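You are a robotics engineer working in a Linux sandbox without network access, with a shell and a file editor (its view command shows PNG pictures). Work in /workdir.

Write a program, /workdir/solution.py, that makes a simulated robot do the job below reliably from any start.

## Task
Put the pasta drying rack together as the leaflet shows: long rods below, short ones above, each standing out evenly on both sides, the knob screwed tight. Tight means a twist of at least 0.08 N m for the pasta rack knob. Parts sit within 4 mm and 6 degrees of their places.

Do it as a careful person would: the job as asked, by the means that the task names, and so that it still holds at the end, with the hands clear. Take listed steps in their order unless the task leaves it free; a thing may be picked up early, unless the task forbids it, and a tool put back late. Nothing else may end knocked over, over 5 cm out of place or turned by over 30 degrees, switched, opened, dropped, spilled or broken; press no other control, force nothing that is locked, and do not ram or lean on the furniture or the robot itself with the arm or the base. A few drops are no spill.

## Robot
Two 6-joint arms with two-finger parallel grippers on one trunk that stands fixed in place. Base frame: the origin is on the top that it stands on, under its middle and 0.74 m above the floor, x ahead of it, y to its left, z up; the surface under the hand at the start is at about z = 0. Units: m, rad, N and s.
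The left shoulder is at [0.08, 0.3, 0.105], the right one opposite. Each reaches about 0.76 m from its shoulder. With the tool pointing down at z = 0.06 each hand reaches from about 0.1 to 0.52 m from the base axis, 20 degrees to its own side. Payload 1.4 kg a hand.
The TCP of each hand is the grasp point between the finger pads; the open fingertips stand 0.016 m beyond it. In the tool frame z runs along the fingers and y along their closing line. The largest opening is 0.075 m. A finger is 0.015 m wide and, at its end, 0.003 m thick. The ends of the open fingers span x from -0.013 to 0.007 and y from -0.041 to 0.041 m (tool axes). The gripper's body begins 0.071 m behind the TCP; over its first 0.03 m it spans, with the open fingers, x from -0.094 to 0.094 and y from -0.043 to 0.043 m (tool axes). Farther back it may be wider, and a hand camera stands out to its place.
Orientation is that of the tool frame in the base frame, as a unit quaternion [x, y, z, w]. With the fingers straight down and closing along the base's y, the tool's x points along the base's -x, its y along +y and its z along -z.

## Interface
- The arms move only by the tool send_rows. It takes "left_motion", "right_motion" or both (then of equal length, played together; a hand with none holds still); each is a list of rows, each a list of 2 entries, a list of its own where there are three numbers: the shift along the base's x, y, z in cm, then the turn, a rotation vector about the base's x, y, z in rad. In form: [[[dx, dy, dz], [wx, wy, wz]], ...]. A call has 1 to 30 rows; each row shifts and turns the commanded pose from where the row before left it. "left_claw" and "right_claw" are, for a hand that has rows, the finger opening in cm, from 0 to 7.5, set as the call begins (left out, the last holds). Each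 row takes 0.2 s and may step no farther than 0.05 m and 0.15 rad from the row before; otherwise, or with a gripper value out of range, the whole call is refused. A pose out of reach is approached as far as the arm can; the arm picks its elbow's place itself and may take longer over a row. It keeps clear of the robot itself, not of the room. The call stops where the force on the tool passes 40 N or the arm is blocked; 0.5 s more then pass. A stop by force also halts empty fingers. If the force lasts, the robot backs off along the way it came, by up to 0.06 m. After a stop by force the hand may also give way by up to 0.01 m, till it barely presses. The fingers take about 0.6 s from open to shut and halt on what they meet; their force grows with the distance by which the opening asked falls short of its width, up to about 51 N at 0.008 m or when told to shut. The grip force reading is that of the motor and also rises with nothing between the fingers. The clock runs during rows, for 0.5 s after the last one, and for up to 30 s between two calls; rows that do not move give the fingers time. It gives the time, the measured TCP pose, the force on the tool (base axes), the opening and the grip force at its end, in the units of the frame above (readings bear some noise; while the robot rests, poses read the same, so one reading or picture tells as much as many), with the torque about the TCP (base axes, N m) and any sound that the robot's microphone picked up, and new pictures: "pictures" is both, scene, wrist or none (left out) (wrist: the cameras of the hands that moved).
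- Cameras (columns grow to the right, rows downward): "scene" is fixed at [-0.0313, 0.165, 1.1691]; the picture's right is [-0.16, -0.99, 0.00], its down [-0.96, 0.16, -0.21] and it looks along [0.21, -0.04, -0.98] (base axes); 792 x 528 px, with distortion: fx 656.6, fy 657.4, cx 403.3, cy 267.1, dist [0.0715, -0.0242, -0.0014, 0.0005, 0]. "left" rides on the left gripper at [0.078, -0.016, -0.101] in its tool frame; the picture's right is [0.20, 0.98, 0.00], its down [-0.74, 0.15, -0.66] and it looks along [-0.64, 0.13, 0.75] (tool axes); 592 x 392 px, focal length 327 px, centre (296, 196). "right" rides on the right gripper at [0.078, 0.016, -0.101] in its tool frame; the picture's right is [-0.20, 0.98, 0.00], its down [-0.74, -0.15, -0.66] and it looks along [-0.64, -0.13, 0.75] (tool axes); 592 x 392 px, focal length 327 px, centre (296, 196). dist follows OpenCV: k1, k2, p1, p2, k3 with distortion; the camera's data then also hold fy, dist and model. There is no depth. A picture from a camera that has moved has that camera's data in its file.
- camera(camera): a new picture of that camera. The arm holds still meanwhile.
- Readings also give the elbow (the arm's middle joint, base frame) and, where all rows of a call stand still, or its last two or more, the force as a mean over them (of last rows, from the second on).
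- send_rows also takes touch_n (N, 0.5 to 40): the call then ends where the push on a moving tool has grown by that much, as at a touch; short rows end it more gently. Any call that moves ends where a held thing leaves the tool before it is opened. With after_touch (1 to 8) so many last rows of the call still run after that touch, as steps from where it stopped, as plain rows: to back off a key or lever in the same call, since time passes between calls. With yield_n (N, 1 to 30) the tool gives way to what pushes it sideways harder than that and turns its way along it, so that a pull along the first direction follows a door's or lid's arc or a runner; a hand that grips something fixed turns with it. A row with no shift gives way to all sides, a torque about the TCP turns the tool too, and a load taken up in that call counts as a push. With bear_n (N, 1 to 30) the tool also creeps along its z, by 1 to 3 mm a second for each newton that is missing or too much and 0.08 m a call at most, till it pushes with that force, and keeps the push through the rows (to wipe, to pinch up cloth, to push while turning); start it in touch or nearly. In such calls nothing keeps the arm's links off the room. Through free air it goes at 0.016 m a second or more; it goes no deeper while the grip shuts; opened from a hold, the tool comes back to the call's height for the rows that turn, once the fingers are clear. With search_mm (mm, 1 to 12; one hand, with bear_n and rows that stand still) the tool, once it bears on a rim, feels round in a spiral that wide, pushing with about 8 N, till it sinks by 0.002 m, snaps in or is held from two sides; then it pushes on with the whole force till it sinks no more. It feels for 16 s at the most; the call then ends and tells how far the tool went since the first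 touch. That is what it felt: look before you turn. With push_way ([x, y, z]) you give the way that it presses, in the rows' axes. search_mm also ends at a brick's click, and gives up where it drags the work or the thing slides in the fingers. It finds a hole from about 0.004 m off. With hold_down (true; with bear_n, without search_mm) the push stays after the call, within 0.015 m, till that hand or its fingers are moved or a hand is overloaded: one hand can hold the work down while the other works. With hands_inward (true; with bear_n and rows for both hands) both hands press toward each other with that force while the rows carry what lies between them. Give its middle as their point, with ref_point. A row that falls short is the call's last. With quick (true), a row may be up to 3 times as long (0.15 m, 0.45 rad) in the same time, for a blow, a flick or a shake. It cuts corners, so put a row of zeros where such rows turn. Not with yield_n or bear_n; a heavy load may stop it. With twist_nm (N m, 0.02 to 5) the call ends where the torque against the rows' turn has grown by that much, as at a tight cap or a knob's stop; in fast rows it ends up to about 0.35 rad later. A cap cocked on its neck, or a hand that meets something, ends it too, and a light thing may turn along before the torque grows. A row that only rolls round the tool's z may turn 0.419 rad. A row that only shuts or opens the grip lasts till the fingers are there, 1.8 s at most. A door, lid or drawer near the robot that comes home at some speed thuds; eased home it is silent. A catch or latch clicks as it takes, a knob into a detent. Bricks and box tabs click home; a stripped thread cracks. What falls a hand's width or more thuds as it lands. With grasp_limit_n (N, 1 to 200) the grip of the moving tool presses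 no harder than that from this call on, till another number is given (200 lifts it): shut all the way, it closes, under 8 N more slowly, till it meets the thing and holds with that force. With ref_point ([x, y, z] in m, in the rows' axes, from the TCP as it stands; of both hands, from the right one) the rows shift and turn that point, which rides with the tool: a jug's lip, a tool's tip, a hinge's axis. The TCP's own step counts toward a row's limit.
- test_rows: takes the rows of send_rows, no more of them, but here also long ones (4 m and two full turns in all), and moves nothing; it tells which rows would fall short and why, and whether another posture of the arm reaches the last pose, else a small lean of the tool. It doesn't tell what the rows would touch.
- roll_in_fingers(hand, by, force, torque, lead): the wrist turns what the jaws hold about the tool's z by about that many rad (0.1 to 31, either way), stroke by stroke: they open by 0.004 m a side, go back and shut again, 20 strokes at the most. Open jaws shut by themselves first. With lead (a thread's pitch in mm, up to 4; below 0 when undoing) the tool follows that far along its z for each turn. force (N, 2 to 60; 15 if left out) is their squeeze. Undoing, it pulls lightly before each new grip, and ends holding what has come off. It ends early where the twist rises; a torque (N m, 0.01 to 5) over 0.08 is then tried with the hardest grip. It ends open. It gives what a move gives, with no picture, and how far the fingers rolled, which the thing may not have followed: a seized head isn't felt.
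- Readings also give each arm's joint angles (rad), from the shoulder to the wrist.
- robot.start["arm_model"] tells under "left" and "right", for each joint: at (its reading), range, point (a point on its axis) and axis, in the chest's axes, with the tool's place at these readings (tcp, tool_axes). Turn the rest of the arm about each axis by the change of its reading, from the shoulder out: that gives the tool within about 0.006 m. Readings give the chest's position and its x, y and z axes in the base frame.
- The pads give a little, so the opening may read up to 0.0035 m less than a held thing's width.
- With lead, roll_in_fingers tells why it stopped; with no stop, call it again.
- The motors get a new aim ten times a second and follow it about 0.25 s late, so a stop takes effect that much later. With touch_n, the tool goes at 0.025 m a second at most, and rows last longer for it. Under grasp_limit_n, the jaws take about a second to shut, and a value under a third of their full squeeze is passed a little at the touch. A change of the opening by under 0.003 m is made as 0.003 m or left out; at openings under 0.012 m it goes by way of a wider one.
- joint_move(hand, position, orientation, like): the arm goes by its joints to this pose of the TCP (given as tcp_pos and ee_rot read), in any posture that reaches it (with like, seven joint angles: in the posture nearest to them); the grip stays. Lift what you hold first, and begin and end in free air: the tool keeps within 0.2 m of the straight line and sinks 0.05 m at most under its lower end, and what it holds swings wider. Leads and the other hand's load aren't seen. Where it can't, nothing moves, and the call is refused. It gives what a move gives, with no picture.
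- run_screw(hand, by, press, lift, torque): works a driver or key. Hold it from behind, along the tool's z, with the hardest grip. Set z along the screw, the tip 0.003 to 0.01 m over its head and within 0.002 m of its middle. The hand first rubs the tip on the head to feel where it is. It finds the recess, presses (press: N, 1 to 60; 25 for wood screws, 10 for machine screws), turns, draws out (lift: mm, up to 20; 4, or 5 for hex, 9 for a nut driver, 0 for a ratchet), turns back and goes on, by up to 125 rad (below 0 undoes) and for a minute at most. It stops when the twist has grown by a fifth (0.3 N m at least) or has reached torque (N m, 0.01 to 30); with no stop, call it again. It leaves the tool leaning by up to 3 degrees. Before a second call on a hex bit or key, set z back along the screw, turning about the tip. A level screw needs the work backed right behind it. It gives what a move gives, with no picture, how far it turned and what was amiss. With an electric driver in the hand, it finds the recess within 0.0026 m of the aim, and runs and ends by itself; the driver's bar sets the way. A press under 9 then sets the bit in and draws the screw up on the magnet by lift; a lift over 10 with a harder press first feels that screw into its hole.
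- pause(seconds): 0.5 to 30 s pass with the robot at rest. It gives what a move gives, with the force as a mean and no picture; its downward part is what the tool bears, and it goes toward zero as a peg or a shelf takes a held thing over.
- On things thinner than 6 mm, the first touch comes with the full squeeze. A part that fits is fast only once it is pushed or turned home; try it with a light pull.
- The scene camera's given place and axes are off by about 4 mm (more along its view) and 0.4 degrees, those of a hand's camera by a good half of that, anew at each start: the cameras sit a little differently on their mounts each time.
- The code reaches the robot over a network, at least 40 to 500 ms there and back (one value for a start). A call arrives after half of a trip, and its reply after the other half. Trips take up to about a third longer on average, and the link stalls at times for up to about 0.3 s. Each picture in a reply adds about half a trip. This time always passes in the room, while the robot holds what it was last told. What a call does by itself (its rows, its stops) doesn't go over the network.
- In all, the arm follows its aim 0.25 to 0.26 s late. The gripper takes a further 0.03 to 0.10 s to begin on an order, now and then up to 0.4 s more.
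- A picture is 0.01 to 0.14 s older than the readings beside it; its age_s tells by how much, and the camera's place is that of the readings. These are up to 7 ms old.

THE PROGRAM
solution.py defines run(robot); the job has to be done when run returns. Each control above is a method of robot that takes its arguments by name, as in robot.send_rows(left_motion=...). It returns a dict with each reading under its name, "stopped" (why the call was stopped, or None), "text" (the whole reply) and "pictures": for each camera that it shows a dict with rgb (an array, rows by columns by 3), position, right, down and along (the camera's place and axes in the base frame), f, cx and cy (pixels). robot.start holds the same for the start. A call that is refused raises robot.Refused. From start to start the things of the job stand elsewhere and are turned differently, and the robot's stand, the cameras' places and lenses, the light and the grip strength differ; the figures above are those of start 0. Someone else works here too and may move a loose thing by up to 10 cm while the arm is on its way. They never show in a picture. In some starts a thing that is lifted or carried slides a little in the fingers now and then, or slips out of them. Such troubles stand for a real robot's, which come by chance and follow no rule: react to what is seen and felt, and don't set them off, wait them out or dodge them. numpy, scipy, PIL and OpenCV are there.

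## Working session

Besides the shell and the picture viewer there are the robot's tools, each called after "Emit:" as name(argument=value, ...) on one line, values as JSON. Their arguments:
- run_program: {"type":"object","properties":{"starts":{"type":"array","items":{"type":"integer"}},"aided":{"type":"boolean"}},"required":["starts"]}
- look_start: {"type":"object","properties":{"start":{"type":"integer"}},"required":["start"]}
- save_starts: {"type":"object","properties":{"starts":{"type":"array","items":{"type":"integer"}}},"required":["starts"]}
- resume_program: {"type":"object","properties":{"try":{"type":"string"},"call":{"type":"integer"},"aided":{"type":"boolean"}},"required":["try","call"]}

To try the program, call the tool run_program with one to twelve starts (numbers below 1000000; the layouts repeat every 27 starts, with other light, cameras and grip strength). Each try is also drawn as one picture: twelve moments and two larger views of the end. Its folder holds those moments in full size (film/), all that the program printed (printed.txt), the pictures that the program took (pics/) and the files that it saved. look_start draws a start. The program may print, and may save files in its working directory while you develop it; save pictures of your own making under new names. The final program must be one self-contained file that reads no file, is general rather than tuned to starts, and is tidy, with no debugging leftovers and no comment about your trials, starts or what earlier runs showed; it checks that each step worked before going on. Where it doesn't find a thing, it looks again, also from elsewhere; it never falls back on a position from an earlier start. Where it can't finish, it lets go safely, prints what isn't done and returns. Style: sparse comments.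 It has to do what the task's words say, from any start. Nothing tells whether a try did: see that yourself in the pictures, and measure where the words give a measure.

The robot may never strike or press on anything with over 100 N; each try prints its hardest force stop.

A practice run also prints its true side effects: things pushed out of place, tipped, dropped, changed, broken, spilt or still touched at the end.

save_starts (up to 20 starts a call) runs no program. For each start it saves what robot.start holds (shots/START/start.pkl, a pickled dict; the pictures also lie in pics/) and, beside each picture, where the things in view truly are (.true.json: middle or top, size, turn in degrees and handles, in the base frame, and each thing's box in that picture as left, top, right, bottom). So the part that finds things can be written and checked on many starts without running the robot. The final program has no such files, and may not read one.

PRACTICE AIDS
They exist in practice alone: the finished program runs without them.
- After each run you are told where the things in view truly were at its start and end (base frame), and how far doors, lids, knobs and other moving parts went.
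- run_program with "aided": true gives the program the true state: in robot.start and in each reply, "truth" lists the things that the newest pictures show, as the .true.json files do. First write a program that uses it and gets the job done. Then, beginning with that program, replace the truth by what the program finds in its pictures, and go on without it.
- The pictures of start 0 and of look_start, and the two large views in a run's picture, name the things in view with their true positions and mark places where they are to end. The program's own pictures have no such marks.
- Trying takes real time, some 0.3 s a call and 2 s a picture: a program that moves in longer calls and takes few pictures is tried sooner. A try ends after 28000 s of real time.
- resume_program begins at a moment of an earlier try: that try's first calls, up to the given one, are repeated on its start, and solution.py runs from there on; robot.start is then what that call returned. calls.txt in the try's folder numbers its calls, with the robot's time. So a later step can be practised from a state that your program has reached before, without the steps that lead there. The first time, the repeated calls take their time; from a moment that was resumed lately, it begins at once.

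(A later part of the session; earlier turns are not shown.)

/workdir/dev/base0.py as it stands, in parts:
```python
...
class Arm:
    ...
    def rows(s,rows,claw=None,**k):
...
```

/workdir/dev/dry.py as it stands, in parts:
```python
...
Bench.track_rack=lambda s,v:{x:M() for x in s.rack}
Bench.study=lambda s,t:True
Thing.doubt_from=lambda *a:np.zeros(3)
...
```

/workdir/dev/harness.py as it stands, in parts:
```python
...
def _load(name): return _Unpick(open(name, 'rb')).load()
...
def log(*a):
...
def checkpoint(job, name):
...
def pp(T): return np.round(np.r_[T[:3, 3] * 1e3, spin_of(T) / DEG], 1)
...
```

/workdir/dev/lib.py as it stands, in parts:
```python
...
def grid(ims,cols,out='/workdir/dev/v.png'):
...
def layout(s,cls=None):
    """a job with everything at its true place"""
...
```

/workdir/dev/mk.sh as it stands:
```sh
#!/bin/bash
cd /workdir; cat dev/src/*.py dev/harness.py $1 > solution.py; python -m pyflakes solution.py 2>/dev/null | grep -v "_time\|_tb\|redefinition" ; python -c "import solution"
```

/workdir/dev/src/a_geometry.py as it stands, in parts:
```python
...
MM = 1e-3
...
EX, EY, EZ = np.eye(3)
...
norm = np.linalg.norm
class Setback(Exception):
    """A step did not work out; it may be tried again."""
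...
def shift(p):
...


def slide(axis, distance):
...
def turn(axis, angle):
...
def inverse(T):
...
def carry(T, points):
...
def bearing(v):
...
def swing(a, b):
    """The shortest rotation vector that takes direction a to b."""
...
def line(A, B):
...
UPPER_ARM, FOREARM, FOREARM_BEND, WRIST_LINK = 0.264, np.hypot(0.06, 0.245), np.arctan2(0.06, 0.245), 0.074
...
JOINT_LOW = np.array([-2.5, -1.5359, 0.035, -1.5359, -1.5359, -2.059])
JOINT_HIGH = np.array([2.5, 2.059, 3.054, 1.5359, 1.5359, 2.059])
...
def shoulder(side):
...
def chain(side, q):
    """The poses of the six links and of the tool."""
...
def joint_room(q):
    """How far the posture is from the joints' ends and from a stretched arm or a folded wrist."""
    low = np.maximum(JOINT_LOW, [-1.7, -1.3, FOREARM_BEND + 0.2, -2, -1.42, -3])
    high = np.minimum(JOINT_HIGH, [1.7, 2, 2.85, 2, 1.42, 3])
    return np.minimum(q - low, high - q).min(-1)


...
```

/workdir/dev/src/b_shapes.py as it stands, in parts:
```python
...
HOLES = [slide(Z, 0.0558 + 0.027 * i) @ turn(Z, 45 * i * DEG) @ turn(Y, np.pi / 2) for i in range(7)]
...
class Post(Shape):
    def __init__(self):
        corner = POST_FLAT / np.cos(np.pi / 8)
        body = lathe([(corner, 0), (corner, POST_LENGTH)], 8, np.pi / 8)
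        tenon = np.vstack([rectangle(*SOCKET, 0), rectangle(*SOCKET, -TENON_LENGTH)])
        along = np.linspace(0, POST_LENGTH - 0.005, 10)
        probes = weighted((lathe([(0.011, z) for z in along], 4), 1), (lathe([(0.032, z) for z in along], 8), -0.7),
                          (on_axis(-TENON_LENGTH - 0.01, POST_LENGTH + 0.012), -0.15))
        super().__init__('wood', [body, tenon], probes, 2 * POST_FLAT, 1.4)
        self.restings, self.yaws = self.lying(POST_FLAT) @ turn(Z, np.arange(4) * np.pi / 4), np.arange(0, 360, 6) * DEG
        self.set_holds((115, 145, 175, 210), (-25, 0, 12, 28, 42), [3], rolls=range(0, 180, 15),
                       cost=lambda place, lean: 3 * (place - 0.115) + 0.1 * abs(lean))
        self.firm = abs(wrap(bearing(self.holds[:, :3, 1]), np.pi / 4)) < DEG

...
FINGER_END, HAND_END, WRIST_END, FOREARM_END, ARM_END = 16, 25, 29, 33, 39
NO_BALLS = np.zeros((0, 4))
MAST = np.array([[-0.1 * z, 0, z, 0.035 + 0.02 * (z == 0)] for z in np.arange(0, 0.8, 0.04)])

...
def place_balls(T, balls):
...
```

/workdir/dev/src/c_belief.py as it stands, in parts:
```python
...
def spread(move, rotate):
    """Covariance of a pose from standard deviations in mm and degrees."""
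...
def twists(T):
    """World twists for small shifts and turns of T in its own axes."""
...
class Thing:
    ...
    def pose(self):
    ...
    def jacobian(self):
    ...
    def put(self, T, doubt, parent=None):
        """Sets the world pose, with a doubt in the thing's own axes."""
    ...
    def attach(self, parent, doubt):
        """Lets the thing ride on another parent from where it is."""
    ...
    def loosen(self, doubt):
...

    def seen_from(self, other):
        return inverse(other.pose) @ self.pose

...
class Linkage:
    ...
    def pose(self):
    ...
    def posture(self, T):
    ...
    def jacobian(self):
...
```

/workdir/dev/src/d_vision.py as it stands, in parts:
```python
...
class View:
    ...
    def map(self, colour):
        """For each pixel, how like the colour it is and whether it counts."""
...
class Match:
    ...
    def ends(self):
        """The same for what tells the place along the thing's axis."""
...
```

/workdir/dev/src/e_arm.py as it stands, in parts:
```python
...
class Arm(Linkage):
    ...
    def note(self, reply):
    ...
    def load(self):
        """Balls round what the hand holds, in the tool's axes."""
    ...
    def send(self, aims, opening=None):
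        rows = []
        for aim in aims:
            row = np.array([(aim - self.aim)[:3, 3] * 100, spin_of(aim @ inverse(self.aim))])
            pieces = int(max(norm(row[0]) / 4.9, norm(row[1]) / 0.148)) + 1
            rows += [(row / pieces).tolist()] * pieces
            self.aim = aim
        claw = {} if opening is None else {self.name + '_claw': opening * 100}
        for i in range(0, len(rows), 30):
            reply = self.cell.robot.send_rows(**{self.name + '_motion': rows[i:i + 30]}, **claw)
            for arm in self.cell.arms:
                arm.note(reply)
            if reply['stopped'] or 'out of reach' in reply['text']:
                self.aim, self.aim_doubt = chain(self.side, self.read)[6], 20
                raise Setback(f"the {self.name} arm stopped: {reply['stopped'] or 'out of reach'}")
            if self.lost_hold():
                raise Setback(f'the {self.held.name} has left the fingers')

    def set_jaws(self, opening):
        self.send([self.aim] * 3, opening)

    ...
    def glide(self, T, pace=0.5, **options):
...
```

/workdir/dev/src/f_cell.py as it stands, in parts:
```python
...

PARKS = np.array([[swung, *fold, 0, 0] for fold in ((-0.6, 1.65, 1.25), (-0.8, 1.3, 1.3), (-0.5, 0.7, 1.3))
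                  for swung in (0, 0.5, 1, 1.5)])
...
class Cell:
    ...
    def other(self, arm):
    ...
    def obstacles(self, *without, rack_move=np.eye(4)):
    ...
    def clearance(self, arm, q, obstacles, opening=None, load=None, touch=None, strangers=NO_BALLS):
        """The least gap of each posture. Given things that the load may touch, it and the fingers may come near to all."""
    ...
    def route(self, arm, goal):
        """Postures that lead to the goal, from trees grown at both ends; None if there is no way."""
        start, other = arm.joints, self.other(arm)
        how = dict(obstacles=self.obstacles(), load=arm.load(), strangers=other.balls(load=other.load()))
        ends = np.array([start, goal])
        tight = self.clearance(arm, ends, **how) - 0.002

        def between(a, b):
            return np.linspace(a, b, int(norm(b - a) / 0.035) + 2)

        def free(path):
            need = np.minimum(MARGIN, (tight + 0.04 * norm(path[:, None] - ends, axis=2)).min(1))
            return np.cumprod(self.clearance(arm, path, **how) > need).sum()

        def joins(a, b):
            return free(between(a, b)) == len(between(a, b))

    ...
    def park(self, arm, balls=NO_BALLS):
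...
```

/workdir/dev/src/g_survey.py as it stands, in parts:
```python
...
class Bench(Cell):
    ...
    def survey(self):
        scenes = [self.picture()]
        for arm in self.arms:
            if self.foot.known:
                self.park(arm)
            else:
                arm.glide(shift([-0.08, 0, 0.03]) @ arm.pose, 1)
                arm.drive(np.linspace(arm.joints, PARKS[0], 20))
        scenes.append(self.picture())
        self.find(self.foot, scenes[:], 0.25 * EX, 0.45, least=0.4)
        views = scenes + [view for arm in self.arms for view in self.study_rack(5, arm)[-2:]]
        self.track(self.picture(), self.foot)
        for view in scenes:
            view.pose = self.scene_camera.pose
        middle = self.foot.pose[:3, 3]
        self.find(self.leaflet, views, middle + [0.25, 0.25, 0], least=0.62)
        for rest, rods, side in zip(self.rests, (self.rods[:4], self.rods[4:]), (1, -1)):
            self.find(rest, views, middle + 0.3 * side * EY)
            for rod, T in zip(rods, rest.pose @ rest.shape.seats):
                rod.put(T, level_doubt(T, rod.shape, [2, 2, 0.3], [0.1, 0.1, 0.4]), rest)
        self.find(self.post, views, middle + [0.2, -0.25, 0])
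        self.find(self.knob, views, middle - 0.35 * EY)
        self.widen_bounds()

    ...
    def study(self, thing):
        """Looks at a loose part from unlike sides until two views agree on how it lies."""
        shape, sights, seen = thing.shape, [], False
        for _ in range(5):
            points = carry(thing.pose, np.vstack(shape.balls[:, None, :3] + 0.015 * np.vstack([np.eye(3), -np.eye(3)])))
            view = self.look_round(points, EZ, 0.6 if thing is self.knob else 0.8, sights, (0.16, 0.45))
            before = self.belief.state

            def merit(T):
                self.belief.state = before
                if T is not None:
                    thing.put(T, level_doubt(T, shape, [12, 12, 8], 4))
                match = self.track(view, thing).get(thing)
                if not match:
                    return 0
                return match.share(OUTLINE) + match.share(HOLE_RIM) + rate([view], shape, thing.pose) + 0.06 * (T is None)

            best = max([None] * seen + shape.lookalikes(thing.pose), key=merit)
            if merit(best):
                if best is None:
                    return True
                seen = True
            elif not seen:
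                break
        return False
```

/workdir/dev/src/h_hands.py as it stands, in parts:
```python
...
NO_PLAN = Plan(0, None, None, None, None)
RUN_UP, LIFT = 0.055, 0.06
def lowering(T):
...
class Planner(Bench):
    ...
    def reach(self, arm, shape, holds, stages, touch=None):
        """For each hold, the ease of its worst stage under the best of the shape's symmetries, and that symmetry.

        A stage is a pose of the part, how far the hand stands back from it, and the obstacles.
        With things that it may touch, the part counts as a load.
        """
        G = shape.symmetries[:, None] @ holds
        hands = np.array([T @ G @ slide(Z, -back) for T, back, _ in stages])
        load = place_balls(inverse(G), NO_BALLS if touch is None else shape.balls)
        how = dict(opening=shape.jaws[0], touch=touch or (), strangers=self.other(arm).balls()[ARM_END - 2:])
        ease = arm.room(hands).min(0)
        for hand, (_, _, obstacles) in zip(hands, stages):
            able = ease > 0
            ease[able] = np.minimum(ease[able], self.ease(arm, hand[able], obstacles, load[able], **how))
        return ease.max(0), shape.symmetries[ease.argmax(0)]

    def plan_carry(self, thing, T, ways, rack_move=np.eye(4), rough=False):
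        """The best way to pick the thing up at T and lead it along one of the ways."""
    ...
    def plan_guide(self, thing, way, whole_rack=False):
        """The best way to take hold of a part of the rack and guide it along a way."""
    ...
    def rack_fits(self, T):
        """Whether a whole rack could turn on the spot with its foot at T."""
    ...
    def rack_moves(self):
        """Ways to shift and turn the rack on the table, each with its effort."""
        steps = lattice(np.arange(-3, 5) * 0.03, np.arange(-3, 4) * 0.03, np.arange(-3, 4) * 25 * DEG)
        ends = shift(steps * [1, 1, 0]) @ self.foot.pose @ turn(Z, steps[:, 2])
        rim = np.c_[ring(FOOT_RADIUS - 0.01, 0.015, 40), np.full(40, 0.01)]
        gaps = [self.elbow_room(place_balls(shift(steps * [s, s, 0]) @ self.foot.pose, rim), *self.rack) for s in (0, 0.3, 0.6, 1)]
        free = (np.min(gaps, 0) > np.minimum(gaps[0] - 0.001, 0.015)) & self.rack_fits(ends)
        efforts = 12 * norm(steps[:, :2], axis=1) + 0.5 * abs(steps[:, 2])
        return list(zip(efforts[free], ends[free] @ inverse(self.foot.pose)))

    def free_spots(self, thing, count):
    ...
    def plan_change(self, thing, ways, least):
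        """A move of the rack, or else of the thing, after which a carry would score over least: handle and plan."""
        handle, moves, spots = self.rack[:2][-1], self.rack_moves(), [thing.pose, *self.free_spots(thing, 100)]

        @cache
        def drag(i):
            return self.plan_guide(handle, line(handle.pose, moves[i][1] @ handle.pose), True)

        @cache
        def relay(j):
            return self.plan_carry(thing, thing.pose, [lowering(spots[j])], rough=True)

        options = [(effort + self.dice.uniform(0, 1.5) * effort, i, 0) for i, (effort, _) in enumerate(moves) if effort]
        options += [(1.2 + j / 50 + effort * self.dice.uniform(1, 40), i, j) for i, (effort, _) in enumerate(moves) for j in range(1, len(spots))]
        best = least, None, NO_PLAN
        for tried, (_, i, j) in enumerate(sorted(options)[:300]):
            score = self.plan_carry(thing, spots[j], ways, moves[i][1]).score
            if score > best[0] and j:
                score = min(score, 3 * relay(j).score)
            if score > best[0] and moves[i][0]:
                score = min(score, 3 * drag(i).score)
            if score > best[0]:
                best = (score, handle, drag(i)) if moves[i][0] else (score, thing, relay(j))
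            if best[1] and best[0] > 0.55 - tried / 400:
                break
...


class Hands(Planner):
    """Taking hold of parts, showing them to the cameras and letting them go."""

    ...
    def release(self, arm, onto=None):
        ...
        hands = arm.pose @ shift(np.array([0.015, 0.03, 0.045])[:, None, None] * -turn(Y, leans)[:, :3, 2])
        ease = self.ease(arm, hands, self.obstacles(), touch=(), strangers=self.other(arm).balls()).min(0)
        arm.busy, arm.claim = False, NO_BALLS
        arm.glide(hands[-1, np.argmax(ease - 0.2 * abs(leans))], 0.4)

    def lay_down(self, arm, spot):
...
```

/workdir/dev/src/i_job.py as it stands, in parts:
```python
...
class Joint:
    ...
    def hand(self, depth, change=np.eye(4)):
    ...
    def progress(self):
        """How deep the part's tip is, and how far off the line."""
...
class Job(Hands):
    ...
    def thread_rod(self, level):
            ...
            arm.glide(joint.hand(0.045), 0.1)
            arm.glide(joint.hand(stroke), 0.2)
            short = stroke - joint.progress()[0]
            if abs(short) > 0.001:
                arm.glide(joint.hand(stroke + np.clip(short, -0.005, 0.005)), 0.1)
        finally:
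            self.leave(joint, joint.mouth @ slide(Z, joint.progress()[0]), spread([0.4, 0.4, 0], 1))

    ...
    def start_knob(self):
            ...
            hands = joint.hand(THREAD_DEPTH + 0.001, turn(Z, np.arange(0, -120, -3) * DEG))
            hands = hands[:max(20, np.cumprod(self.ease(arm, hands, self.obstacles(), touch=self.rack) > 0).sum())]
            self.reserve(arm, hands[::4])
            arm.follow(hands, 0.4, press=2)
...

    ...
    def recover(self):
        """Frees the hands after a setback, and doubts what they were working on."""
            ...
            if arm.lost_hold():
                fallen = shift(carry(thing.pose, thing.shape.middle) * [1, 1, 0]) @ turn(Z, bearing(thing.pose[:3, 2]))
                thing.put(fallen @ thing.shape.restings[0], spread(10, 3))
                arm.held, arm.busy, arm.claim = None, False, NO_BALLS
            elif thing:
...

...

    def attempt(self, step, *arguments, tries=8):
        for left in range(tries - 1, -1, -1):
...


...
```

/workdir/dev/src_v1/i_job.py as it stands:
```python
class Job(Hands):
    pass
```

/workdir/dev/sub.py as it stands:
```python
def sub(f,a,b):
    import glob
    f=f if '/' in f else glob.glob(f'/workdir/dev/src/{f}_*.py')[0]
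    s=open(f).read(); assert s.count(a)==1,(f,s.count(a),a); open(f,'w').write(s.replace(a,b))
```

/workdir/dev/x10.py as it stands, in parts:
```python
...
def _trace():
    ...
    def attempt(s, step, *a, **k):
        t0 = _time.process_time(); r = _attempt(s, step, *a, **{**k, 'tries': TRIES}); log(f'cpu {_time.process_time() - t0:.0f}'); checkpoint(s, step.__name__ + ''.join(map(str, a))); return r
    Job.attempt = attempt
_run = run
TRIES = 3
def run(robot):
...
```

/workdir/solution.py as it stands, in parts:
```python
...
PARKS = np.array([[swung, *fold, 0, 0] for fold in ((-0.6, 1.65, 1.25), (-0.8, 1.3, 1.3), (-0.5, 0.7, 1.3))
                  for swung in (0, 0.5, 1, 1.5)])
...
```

```bash
cd /workdir && cat >> dev/lib.py <<'E'
def plan_view(b,extra=(),sc=520):
    """top and side sketch of a job's belief"""
    ims=[]
    for view in (0,1):
        im=np.full((520 if view==0 else 330,760,3),255,np.uint8)
        P=(lambda p:(int(380-p[1]*sc),int(400-p[0]*sc))) if view==0 else (lambda p:(int(380-p[1]*sc),int(320-p[2]*sc)))
        for t in b.things:
            if t.known:
                for s in t.shape.solids: cv2.polylines(im,[cv2.convexHull(np.array([P(p) for p in carry(t.pose,s)]))],True,(0,90,160),1)
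        for balls,c in [(MAST,(0,0,0))]+[(a.balls(load=a.load()),c) for a,c in zip(b.arms,((200,0,0),(0,150,0)))]+[(e,(0,0,255)) for e in extra]:
            for q in balls: cv2.circle(im,P(q),int(q[3]*sc),c,1)
        ims.append(im)
    return np.vstack(ims)
E
cat > dev/t27.py <<'E'
exec(open('/workdir/dev/lib.py').read())
ims=[]
for n in sys.argv[1:]:
    b=_load(f'/tmp/fail{n}.pkl'); ims.append(plan_view(b))
    for a in b.arms:
        o=b.other(a); st=o.balls(load=o.load())
        print(n,a.name,a.busy,np.round(a.joints,2),'clear',np.round(b.clearance(a,a.joints,b.obstacles(),strangers=st),3),'parks',np.round(b.clearance(a,PARKS*[a.side,1,1,1,1,1],b.obstacles(),strangers=st)*1e3).astype(int),b.bounds[:,1])
grid(ims,3)
E
cat /tmp/dryA.txt | tail -1; python dev/t27.py 10 12 26 17 22
```

```text
10 pR90 lL67 <p 0cm 75> lL80 <p 0cm 25> lL71 <p 0cm 50> lL66 sR79 sL34 sR47 kR15 LAY !!the left arm cannot get out of the way @move/make_room!! FAILED | sim 641 pics 110 cpu 50
10 left False [-3.14 -0.36  1.37  3.47 -0.    3.14] clear -0.034 parks [85 85 76 61 87 96 51 44 96 96 87 85] [-0.5766  0.5617]
10 right True [ 0.02  0.89  0.84  0.84 -0.31 -0.42] clear 0.055 parks [85 85 85 76 87 96 51 44 96 96 87 85] [-0.5766  0.5617]
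12 left False [-3.14 -0.36  1.37  3.47  0.   -3.14] clear -0.034 parks [ 46  17 -24 -41  58  22 -32 -69  41  18 -12 -22] [-0.55    0.7788]
12 right True [1.36 0.3  1.65 0.13 0.08 1.49] clear 0.018 parks [  85   84  -50 -108   87   96   51   44   96   96   87   85] [-0.55    0.7788]
26 left False [-3.14 -0.36  1.37  3.47 -0.    3.14] clear -0.034 parks [85 85 85 85 86 96 52 45 96 96 88 85] [-0.55    0.6804]
26 right True [ 0.47 -0.01  1.99  1.09 -0.23 -1.2 ] clear 0.051 parks [  85   85  -50 -108   87   96   51   44   96   96   87   85] [-0.55    0.6804]Traceback (most recent call last):
  File "/workdir/dev/t27.py", line 4, in <module>
    b=_load(f'/tmp/fail{n}.pkl'); ims.append(plan_view(b))
  File "/workdir/dev/harness.py", line 14, in _load
    def _load(name): return _Unpick(open(name, 'rb')).load()
                                    ~~~~^^^^^^^^^^^^
FileNotFoundError: [Errno 2] No such file or directory: '/tmp/fail17.pkl'
```

View /workdir/dev/v.png

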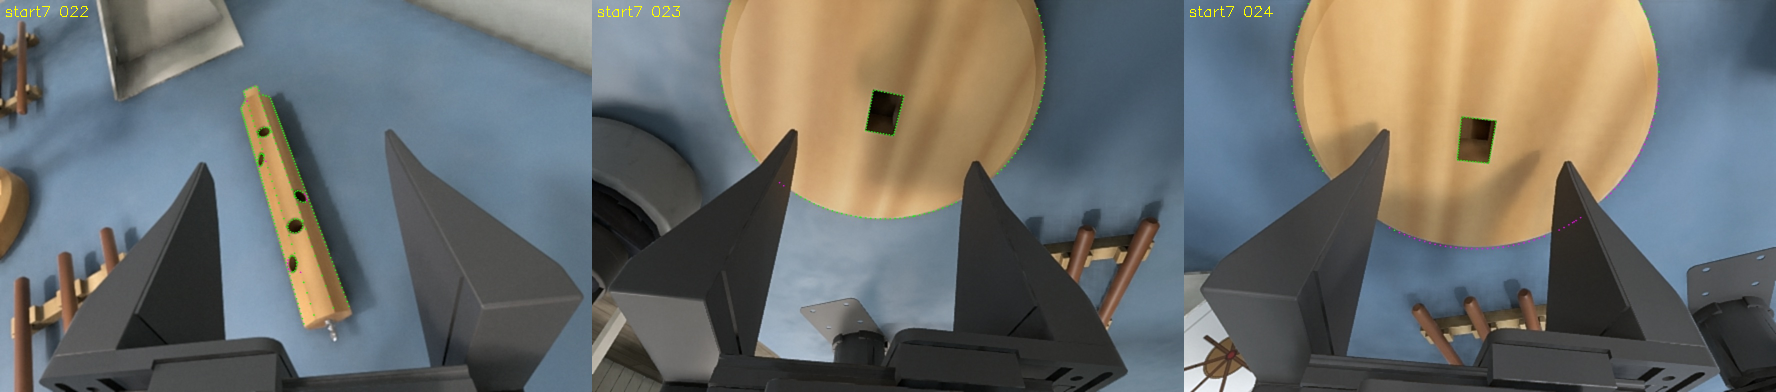

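```bash
cd /workdir && python - <<'E'
exec(open('dev/sub.py').read())
sub('a','''    """How far the posture is from the joints' ends and from a stretched arm or a folded wrist."""
    low = np.maximum(JOINT_LOW, [-1.7, -1.3, FOREARM_BEND + 0.2, -2, -1.42, -3])
    high = np.minimum(JOINT_HIGH, [1.7, 2, 2.85, 2, 1.42, 3])
    return np.minimum(q - low, high - q).min(-1)
''','''    """How far the posture is from the joints' ends, a stretched arm, a folded wrist and a wrist over the shoulder."""
    low = np.maximum(JOINT_LOW, [-1.7, -1.3, FOREARM_BEND + 0.2, -2, -1.42, -3])
    high = np.minimum(JOINT_HIGH, [1.7, 2, 2.85, 2, 1.42, 3])
    pitches = np.cumsum(q[..., 1:4], -1) - [0, FOREARM_BEND, 0]
    out = np.sin(pitches) @ [UPPER_ARM, FOREARM, WRIST_LINK]
    return np.min([np.minimum(q - low, high - q).min(-1), 4 * (out - 0.03), pitches[..., 2] - 0.4], 0)
''')
sub('f','((-0.6, 1.65, 1.25), (-0.8, 1.3, 1.3), (-0.5, 0.7, 1.3))','((-0.6, 1.65, 1.25), (-0.45, 1.25, 1.3), (-0.15, 0.65, 1.3))')
sub('f','np.cumprod(self.clearance(arm, path, **how) > need).sum()','np.cumprod((self.clearance(arm, path, **how) > need) & (joint_room(path) > min(0, *joint_room(ends) - 0.01))).sum()')
E
cat /tmp/dryA.txt | tail -1
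(python dev/dry.py 10 17 > /tmp/dryA.txt 2>&1 &) ; python dev/dry.py 12 26 > /tmp/dryB.txt 2>&1; sleep 5; cat /tmp/dryA.txt /tmp/dryB.txt; python dev/t25.py; python - <<'E'
exec(open('/workdir/dev/lib.py').read())
grid([plan_view(layout(n))[:520] for n in (1,22,23)],3)
E
```

```text
17 <f 0cm 50> pR84 lR61 lL33 <p 0cm 75> lL61 lL41 sR50 <p 0cm 25> sR67 !!the left arm cannot get out of the way @move/make_room!! FAILED | sim 513 pics 86 cpu 36
10 pR90 lL67 <p 0cm 75> lL80 <p 0cm 25> lL71 <p 0cm 50> lL63 sR79 sL34 sR47 kR23 LAY kL36 orbit104l | sim 740 pics 124 cpu 36
12 pR34 <p 0cm 50> lL74 <p 0cm 50> lL58 lL88 lL47 sR77 sR83 sL86 kL36 orbit90l | sim 725 pics 116 cpu 27
26 pR90 lL84 lL72 <p 3cm 25> lL66 lL84 sR74 sR72 !!no place to look from @present/look_round!! FAILED | sim 435 pics 79 cpu 22
1 foot [217. 146. 161.] post [ 0.555 -0.116  0.017] -80 left pick -0.04 n0 lead 0.93 n73 right pick 0.07 n10 lead 1.00 n117 fits False moves 126 min effort 0.36 spots 100
19 foot [377.  41.  31.] post [ 0.54  -0.226  0.017] -73 left pick -0.56 n0 lead 1.00 n137 right pick 0.58 n12 lead 1.00 n123 fits True moves 182 min effort 0.0 spots 100
22 foot [ 390. -264.  -66.] post [ 0.431 -0.558  0.017] -74 left pick -1.18 n0 lead 1.00 n68 right pick 0.72 n4 lead 1.00 n132 fits True moves 148 min effort 0.0 spots 100
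23 foot [ 262. -274.  -78.] post [ 0.486 -0.571  0.017] -60 left pick -1.18 n0 lead 0.99 n85 right pick 0.72 n2 lead 0.89 n58 fits False moves 119 min effort 0.72 spots 100
2 foot [256.  55. -67.] post [ 0.479 -0.242  0.017] -64 left pick -0.16 n0 lead 1.00 n129 right pick 0.81 n29 lead 1.00 n142 fits True moves 201 min effort 0.0 spots 100
5 foot [ 246.  -85. -124.] post [ 0.465 -0.353  0.017] -86 left pick -1.18 n0 lead 1.00 n130 right pick 0.81 n34 lead 0.99 n113 fits True moves 81 min effort 0.0 spots 100
12 foot [393. 245. 178.] post [ 0.401 -0.09   0.017] -88 left pick 0.72 n1 lead 1.00 n122 right pick 0.79 n50 lead 1.00 n76 fits True moves 108 min effort 0.0 spots 100
13 foot [263. -21. 178.] post [ 0.442 -0.306  0.017] -78 left pick -0.11 n0 lead 1.00 n136 right pick 0.81 n39 lead 1.00 n134 fits True moves 168 min effort 0.0 spots 100
16 foot [275.  41.   4.] post [ 0.49  -0.118  0.017] -116 left pick -0.01 n0 lead 1.00 n126 right pick 0.72 n13 lead 1.00 n139 fits True moves 212 min effort 0.0 spots 100
```

View /workdir/dev/v.png

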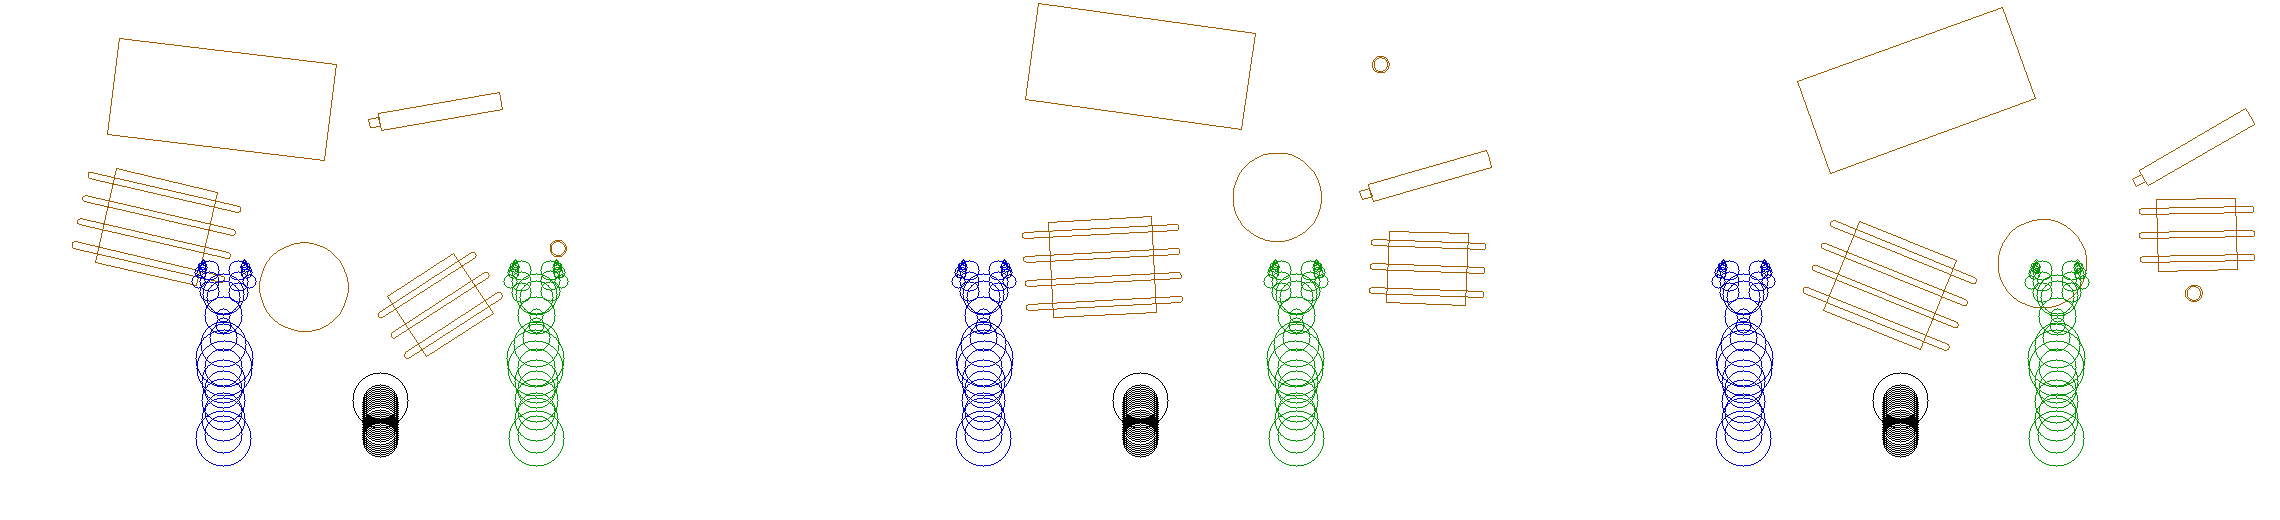

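```bash
cd /workdir && cat /tmp/dryA.txt | tail -1; python dev/t27.py 26 17; python - <<'E'
exec(open('/workdir/dev/lib.py').read())
b=layout(1); post=b.post; sh=post.shape; obs=b.obstacles(post); T=post.pose; arm=b.arms[1]
G=np.concatenate(sh.symmetries[:,None]@sh.holds)
H=[T@G,T@G@slide(Z,-RUN_UP),lowering(T)[0]@G]
room=np.array([arm.room(h) for h in H]); cl=np.array([b.clearance(arm,arm.posture(h),obs,sh.jaws[0],NO_BALLS,()) for h in H])
for i in np.argsort(-np.minimum(room[0],cl[0]/0.03))[:8]: print(pp(G[i]),np.round(room[:,i],2),np.round(cl[:,i]*1e3),np.round(arm.posture(H[0][i]),2),np.round(H[0][i][:3,2],2))
E
```

```text
17 <f 0cm 50> pR84 lR61 lL30 <p 0cm 50> lL84 lL68 sR73 sR55 <p 0cm 75> sR70 kR36 orbit104r | sim 697 pics 120 cpu 27
26 left False [-0.   -0.6   1.65  1.25 -0.    0.  ] clear -0.008 parks [ -8 -22 -36 -45 -26 -39 -54 -65 -49 -49 -49 -50] [-0.55    0.6804]
26 right True [ 1.45  0.42  1.6  -0.11  0.65  1.73] clear -0.008 parks [  85   85  -50 -108   96   87  -46 -104   96   88  -44 -101] [-0.55    0.6804]
17 left False [ 3.14 -0.36  1.37  3.47 -0.    3.14] clear -0.034 parks [ 85  71   8  -6  96  62 -10 -27  96  40 -48 -73] [-0.6466  0.4945]
17 right True [-0.49  0.1   1.87  0.99  0.16  0.65] clear 0.05 parks [17 17 17 17 79 79 79 79 96 96 96 81] [-0.6466  0.4945]
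[  -2.6   -0.7  143.7  -89.7  -11.8 -140.8] [ 0.85 -1.18 -1.18] [ 5. 48. 68.] [ 0.53  1.15  0.65  1.28  0.49 -1.18] [ 0.3  -0.38 -0.88]
[  -2.6   -0.7  173.7  -89.7  -11.8 -140.8] [1.74 0.67 0.09] [ 5. 73. 85.] [ 0.47  1.05  0.83  1.16  0.49 -1.24] [ 0.3  -0.38 -0.88]
[  -2.6   -0.7  208.7  -89.7  -11.8 -140.8] [2.24 1.32 1.05] [ 5. 76. 88.] [ 0.41  0.98  0.97  1.06  0.48 -1.32] [ 0.3  -0.38 -0.88]
[ -2.6  -0.7 146.4 -15.4 117.2   9.3] [2.86 2.11 1.88] [ 5. 69. 83.] [ 0.07  0.92  1.11  0.92 -0.51  1.46] [ 0.14  0.5  -0.85]
[ -2.6  -0.7 211.4 -15.4 117.2   9.3] [2.2  1.24 1.03] [ 5. 69. 78.] [-0.06  1.    0.95  1.07 -0.53  1.31] [ 0.14  0.5  -0.85]
[ -2.6  -0.7 116.4 -15.4 117.2   9.3] [2.52 2.42 2.16] [ 5. 69. 83.] [ 0.13  0.89  1.15  0.87 -0.5   1.53] [ 0.14  0.5  -0.85]
[ -2.6  -0.7 176.4 -15.4 117.2   9.3] [2.64 1.75 1.54] [ 5. 69. 83.] [ 0.01  0.95  1.05  0.98 -0.52  1.39] [ 0.14  0.5  -0.85]
[ -2.8  -0.8 175.6 -13.3 101.3  10.8] [2.7  2.14 1.77] [  3. 101. 100.] [ 0.09  0.84  1.14  0.93 -0.23  1.49] [ 0.21  0.25 -0.94]
```

View /workdir/dev/v.png

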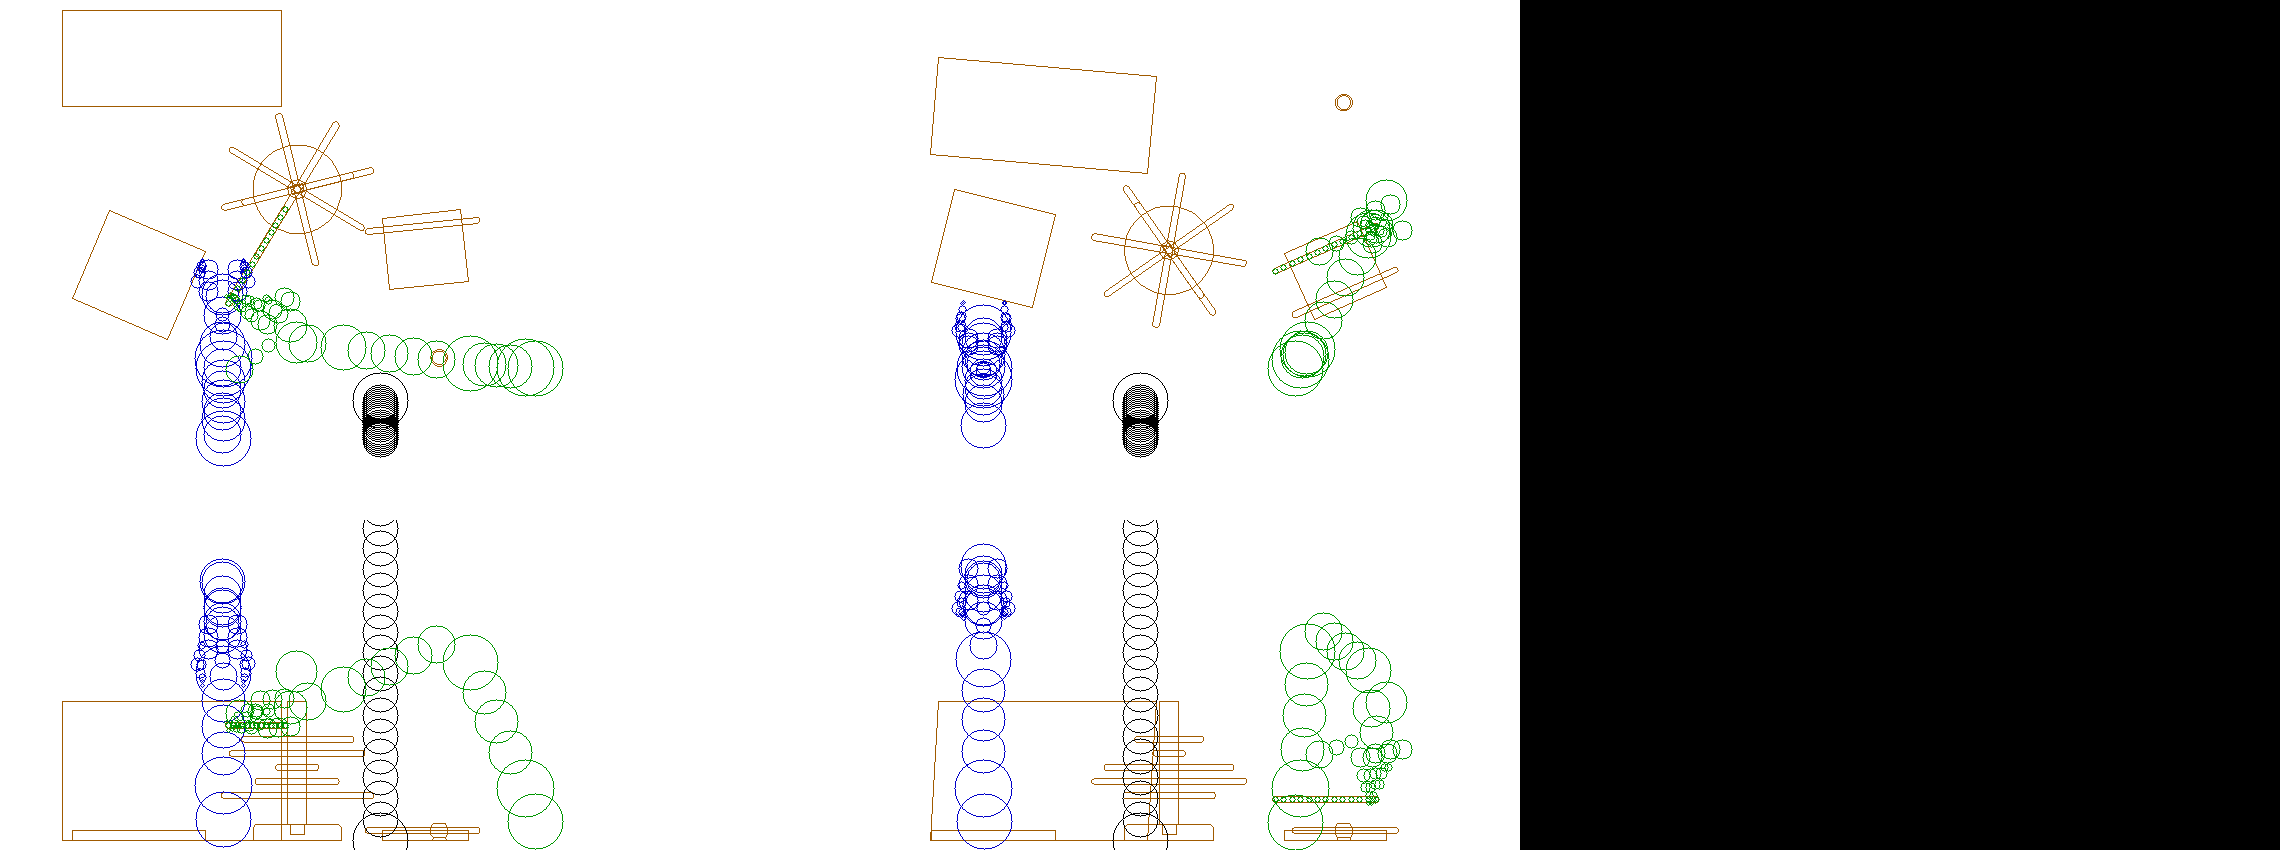

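```bash
cd /workdir && python - <<'E'
exec(open('dev/sub.py').read())
sub('b','(-25, 0, 12, 28, 42), [3], rolls','(-25, 0, 12, 28, 42), (3, 9), rolls')
sub('h','''strangers=self.other(arm).balls()[ARM_END - 2:])
        ease = arm.room''','''strangers=place_balls(shift(shoulder(-arm.side)), ARM_COLUMN))
        ease = arm.room''')
sub('b','''MAST = np''','''ARM_COLUMN = np.array([[0, 0, -65, 54], [15, 0, 0, 60], [0, 0, 70, 70], [0, 0, 140, 85], [20, 0, 220, 110], [40, 0, 330, 140]]) * MM
MAST = np''')
sub('f','''        tight = self.clearance(arm, ends, **how) - 0.002
''','''        tight = self.clearance(arm, ends, **how) - 0.002
        if tight[1] < -0.006:
            return None
''')
s=open('dev/src/h_hands.py').read()
a=s.index('        handle, moves, spots = self.rack'); b=s.index('class Hands')
s=s[:a]+'''        handle, moves, spots = self.rack[:2][-1], [np.eye(4), *self.rack_moves()], [thing.pose, *self.free_spots(thing, 300)]

        @cache
        def drag(i):
            return self.plan_guide(handle, line(handle.pose, moves[i] @ handle.pose), True)

        @cache
        def relay(j):
            return self.plan_carry(thing, thing.pose, [lowering(spots[j])], rough=True)

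        def options():
            yield from ((i, 0) for i in range(1, len(moves))[:130])
            within_reach = list(itertools.islice((j for j in range(1, len(spots)) if relay(j).score > 0.03), 40))
            yield from ((0, j) for j in within_reach if handle is not self.foot or self.rack_fits(self.foot.pose))
            yield from zip(range(1, len(moves)), within_reach * 4)

        best = least, None, NO_PLAN
        for tried, (i, j) in enumerate(options()):
            score = self.plan_carry(thing, spots[j], ways, moves[i]).score
            if score > best[0] and j:
                score = min(score, 3 * relay(j).score)
            if score > best[0] and i:
                score = min(score, 3 * drag(i).score)
            if score > best[0]:
                best = (score, handle, drag(i)) if i else (score, thing, relay(j))
            if best[1] and best[0] > max(0.55 - tried / 400, 0.3):
                break
        return best[1:]


'''+s[b:]
open('dev/src/h_hands.py','w').write(s)
sub('h','''        """Ways to shift and turn the rack on the table, each with its effort."""''','''        """Shifts and turns of the rack on the table, the smaller ones mostly first."""''')
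sub('h','''        efforts = 12 * norm(steps[:, :2], axis=1) + 0.5 * abs(steps[:, 2])
        return list(zip(efforts[free], ends[free] @ inverse(self.foot.pose)))
''','''        efforts = (12 * norm(steps[:, :2], axis=1) + 0.5 * abs(steps[:, 2])) * self.dice.uniform(1, 2.5, len(steps))
        return [ends[i] @ inverse(self.foot.pose) for i in np.argsort(efforts) if free[i] and efforts[i]]
''')
sub('c','''    def seen_from(self, other):
''','''    def ground(self):
        """Takes it that the thing rests on the table, if it nearly seems to."""
        T, middle, belief = self.pose, self.shape.middle, self.belief
        resting = max((R @ S for R in self.shape.restings for S in self.shape.symmetries), key=lambda R: R[2, :3] @ T[2, :3])
        off = np.r_[(carry(resting, middle) - carry(T, middle))[2], swing(T[:3, :3] @ resting[2, :3], EZ)[:2]]
        J = np.linalg.solve(twists(shift(carry(T, middle))), self.jacobian())[2:5]
        trust = np.linalg.inv(J @ belief.P @ J.T + spread(0.7, 0.3)[2:5, 2:5])
        if off @ trust @ off < 25:
            gain = belief.P @ J.T @ trust
            belief.x, belief.P = belief.x + gain @ off, belief.P - gain @ J @ belief.P

    def seen_from(self, other):
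''')
sub('g','''                if best is None:
                    return True
''','''                if best is None:
                    thing.ground()
                    return True
''')
E
(python dev/dry.py 1 19 26 3 > /tmp/dryA.txt 2>&1 &) ; python dev/dry.py 22 23 14 24 > /tmp/dryB.txt 2>&1; sleep 10; cat /tmp/dryA.txt /tmp/dryB.txt; sed -n '/\[95 /,/\[99 /p' runs/026_start2/log.txt | head -5;  grep -h "settle done\|leave" runs/026_*/log.txt | awk '{print $1,$2,$3,$5,$6,$7}' | tr '\n' ';' | cut -c1-3000
```

```text
1 <f 4cm 25> pR26 LAY pR49 lL28 <p 0cm 50> lL84 <p 0cm 25> lL82 <p 3cm 50> lL82 sR68 sR81 <p 0cm 25> sR77 kR78 LAY kL19 !!the left arm cannot go that way @release/glide!! FAILED | sim 798 pics 132 cpu 85
19 pR51 LAY pR90 lL59 lL85 lL70 lL40 sR82 sR81 sR83 kR39 LAY kL16 orbit104r | sim 638 pics 116 cpu 67
22 pR62 LAY pL36 lL81 lL61 <p 0cm 25> lL84 lL82 sR58 <p 3cm 25> sR55 <p 0cm 25> sR72 kR36 orbit90r | sim 739 pics 124 cpu 36
23 <f 6cm 75> pR23 LAY pR65 lR55 lR39 lL81 lL79 <p 0cm 50> sR68 sR70 sR67 kR36 !!the right arm cannot go that way @release/glide!! FAILED | sim 683 pics 116 cpu 40
14 <f 6cm 50> pR72 lL65 <p 0cm 75> lL84 lL43 <p 0cm 75> lL89 sR74 sR74 <p 0cm 25> sR76 kR81 LAY kL24 !!the left arm cannot go that way @release/glide!! FAILED | sim 758 pics 124 cpu 54
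24 pR84 lL84 <p 0cm 75> lL87 lL84 <p 0cm 75> lL84 sL66 sR76 <p 0cm 25> sL59 kL29 orbit76l | sim 729 pics 120 cpu 23
[95 279s] settle done progress [-3.3  1.8] doubt [0.68 0.91 0.55]
[97 282s]    fit 36.1 left surprise 1 post n122 0.94/0.74 d0.5 | foot n115 1.00/0.00 d0.1
[97 282s]    fit 36.2 left surprise 1 post n122 0.94/0.74 d0.5 | foot n115 1.00/0.00 d0.1
[97 282s] glance done True progress [5.1 0.6] doubt [0.87 0.75 0.51]
[99 289s] leave progress [19.4  7.7] doubt [0.96 1.13 0.69]
[49 126s] settle progress [-5.4 0.9];[53 136s] settle progress [-8.2 1.3];[60 148s] settle progress [-2.7 0.3];[68 173s] leave [20.2 5.1] doubt;[88 219s] settle progress [-9.6 1.7];[91 225s] settle progress [-7.1 0.9];[94 233s] settle progress [-7. 0.7];[97 236s] settle progress [-4.2 0.3];[103 252s] leave [168.6 1.8] doubt;[124 302s] settle progress [-7.8 0.9];[127 311s] settle progress [-7.6 1.9];[131 316s] settle progress [-4.3 0.7];[137 330s] leave [168.4 1.6] doubt;[158 374s] settle progress [-6.6 0.7];[160 377s] settle progress [-6.1 1.8];[162 382s] settle progress [-6.1 0.8];[168 393s] settle progress [-4.2 0.7];[173 407s] leave [167.8 2.3] doubt;[196 465s] settle progress [-5.5 0.1];[198 469s] settle progress [-5.5 1.;[201 472s] settle progress [-3.8 0.8];[206 485s] leave [166.3 1.9] doubt;[238 562s] settle progress [-8. 1.7];[240 567s] settle progress [-8.2 1.7];[243 571s] settle progress [-3.3 0.5];[249 589s] leave [128.7 0.7] doubt;[48 117s] settle progress [-7.2 1.;[50 124s] settle progress [-7.5 1.9];[56 133s] settle progress [-4.3 0.3];[60 141s] leave [20.2 3.8] doubt;[80 192s] settle progress [-7.7 0.5];[84 203s] settle progress [-6.6 1.2];[88 208s] settle progress [-4.3 0.6];[93 222s] leave [166.5 0.8] doubt;[114 267s] settle progress [-8.7 1.;[117 275s] settle progress [-7.8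 1.5];[120 279s] settle progress [-3.8 0.6];[130 300s] settle progress [-7.6 0.7];[133 308s] settle progress [-6.8 1.1];[136 311s] settle progress [-3.9 0.6];[141 323s] leave [166.1 1.4] doubt;[162 372s] settle progress [-7.5 1.6];[165 378s] settle progress [-6. 1.8];[168 382s] settle progress [-4. 0.5];[173 400s] leave [166.8 2.8] doubt;[85 253s] settle progress [-6.4 1.1];[87 260s] settle progress [-7. 1.5];[95 279s] settle progress [-3.3 1.8];[99 289s] leave [19.4 7.7] doubt;[122 353s] settle progress [-5.9 1.8];[125 361s] settle progress [-8.3 1.2];[127 364s] settle progress [-7.8 0.9];[130 369s] settle progress [-4.1 0.5];[135 386s] leave [167.9 2. ];
```

```bash
cd /workdir && python - <<'E'
exec(open('dev/sub.py').read())
sub('h','''        ease = self.ease(arm, hands, self.obstacles(), touch=(), strangers=self.other(arm).balls()).min(0)
        arm.busy, arm.claim = False, NO_BALLS
        arm.glide(hands[-1, np.argmax(ease - 0.2 * abs(leans))], 0.4)
''','''        ease = np.minimum.accumulate(self.ease(arm, hands, self.obstacles(), touch=(), strangers=self.other(arm).balls()))
        merit = ease - 0.2 * abs(leans) + [[0], [0.3], [0.6]] - 9 * (np.minimum.accumulate(arm.room(hands)) < -0.3)
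        arm.busy, arm.claim = False, NO_BALLS
        if merit.max() > -5:
            arm.glide(np.concatenate(hands)[merit.argmax()], 0.4)
''')
sub('i','''            hands = hands[:max(20, np.cumprod(self.ease(arm, hands, self.obstacles(), touch=self.rack) > 0).sum())]
''','''            able = (self.ease(arm, hands, self.obstacles(), touch=self.rack) > 0.1) & (arm.room(hands @ slide(Z, -0.02)) > 0)
            hands = hands[:max(20, np.cumprod(able).sum())]
''')
sub('i','''            arm.glide(joint.hand(stroke), 0.2)
            short = stroke - joint.progress()[0]
            if abs(short) > 0.001:
                arm.glide(joint.hand(stroke + np.clip(short, -0.005, 0.005)), 0.1)
''','''            aim = stroke - 0.001
            for _ in range(4):
                arm.glide(joint.hand(aim), 0.2)
                short = stroke - joint.progress()[0]
                if abs(short) < 0.001:
                    break
                aim += np.clip(short, -0.003, 0.003)
''')
sub('i','''                fallen = shift(carry(thing.pose, thing.shape.middle) * [1, 1, 0]) @ turn(Z, bearing(thing.pose[:3, 2]))
                thing.put(fallen @ thing.shape.restings[0], spread(10, 3))
''','''                thing.attach(None, spread(10, 3))
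''')
sub('g','''            if self.foot.known:
                self.park(arm)
''','''            if self.foot.known or arm.pose[2, 3] > 0.2:
                self.park(arm)
''')
sub('e','''            reply = self.cell.robot.send_rows(**{self.name + '_motion': rows[i:i + 30]}, **claw)
            for arm in self.cell.arms:
                arm.note(reply)
            if reply['stopped'] or 'out of reach' in reply['text']:
                self.aim, self.aim_doubt = chain(self.side, self.read)[6], 20
                raise Setback(f"the {self.name} arm stopped: {reply['stopped'] or 'out of reach'}")
''','''            try:
                reply = self.cell.robot.send_rows(**{self.name + '_motion': rows[i:i + 30]}, **claw)
                trouble = reply['stopped'] or 'out of reach' * ('out of reach' in reply['text'])
                for arm in self.cell.arms:
                    arm.note(reply)
            except self.cell.robot.Refused as refusal:
                trouble = f'refused, {refusal}'
            if trouble:
                self.aim, self.aim_doubt = chain(self.side, self.read)[6], 20
                raise Setback(f'the {self.name} arm stopped: {trouble}')
''')
s=open('dev/src/i_job.py').read()
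a=s.index('    def attempt(')
s=s[:a]+'''    def stand_clear(self):
        for arm in self.arms:
            self.park(arm)

    def attempt(self, step, *arguments, tries=8):
        for left in range(tries - 1, -1, -1):
            try:
                if left < tries - 1 or any(arm.busy for arm in self.arms):
                    self.recover()
                return step(*arguments)
            except Setback as setback:
                if not left:
                    raise
                print(f'{setback}; trying again')


def run(robot):
    job, levels = Job(robot), range(len(HOLES))
    steps = [('finding the parts', job.survey), ('the post', job.fit_post),
             *((f'rod {level + 1}', job.fit_rod, level) for level in levels), ('the knob', job.fit_knob),
             *((f'the last check of rod {level + 1}', job.fit_rod, level) for level in levels)]
    try:
        while steps:
            job.attempt(*steps[0][1:])
            del steps[0]
    except Setback as setback:
        print(f"Not done ({setback}): {', '.join(name for name, *_ in steps)}.")
    try:
        job.attempt(job.stand_clear)
    except Setback as setback:
        print(f'The hands are not clear: {setback}.')
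'''
open('dev/src/i_job.py','w').write(s)
sub('dev/dry.py','Bench.study=lambda s,t:True','def study(s,t): t.loosen(spread(5,3)); t.ground(); return True\nBench.study=study')
sub('dev/x10.py','''log(f'cpu {_time.process_time() - t0:.0f}'); checkpoint(s, step.__name__ + ''.join(map(str, a)))''','''checkpoint(s, step.__name__ + ''.join(map(str, a)) + 'b' * (s.knob in s.rack and bool(a)))''')
sub('dev/x10.py','TRIES = 3','TRIES = 4')
E
(python dev/dry.py 1 > /tmp/dryA.txt 2>&1 &) ; python dev/dry.py 23 14 > /tmp/dryB.txt 2>&1; cat /tmp/dryA.txt /tmp/dryB.txt; dev/mk.sh dev/x10.py; du -sh runs/026_start0; df -h . | tail -1
```

```text
23 <f 6cm 75> pR23 LAY pR65 lR55 lR39 lL81 lL79 <p 0cm 50> sR68 sR70 sR67 kR36 orbit90r | sim 724 pics 120 cpu 38
14 <f 6cm 50> pR72 lL65 <p 0cm 75> lL84 lL43 <p 3cm 75> lL82 sR79 <p 0cm 25> sR73 sL32 kR81 LAY kL36 orbit90l | sim 819 pics 128 cpu 36
256M	runs/026_start0
/dev/vda        252G  3.4G   78G   5% /
```

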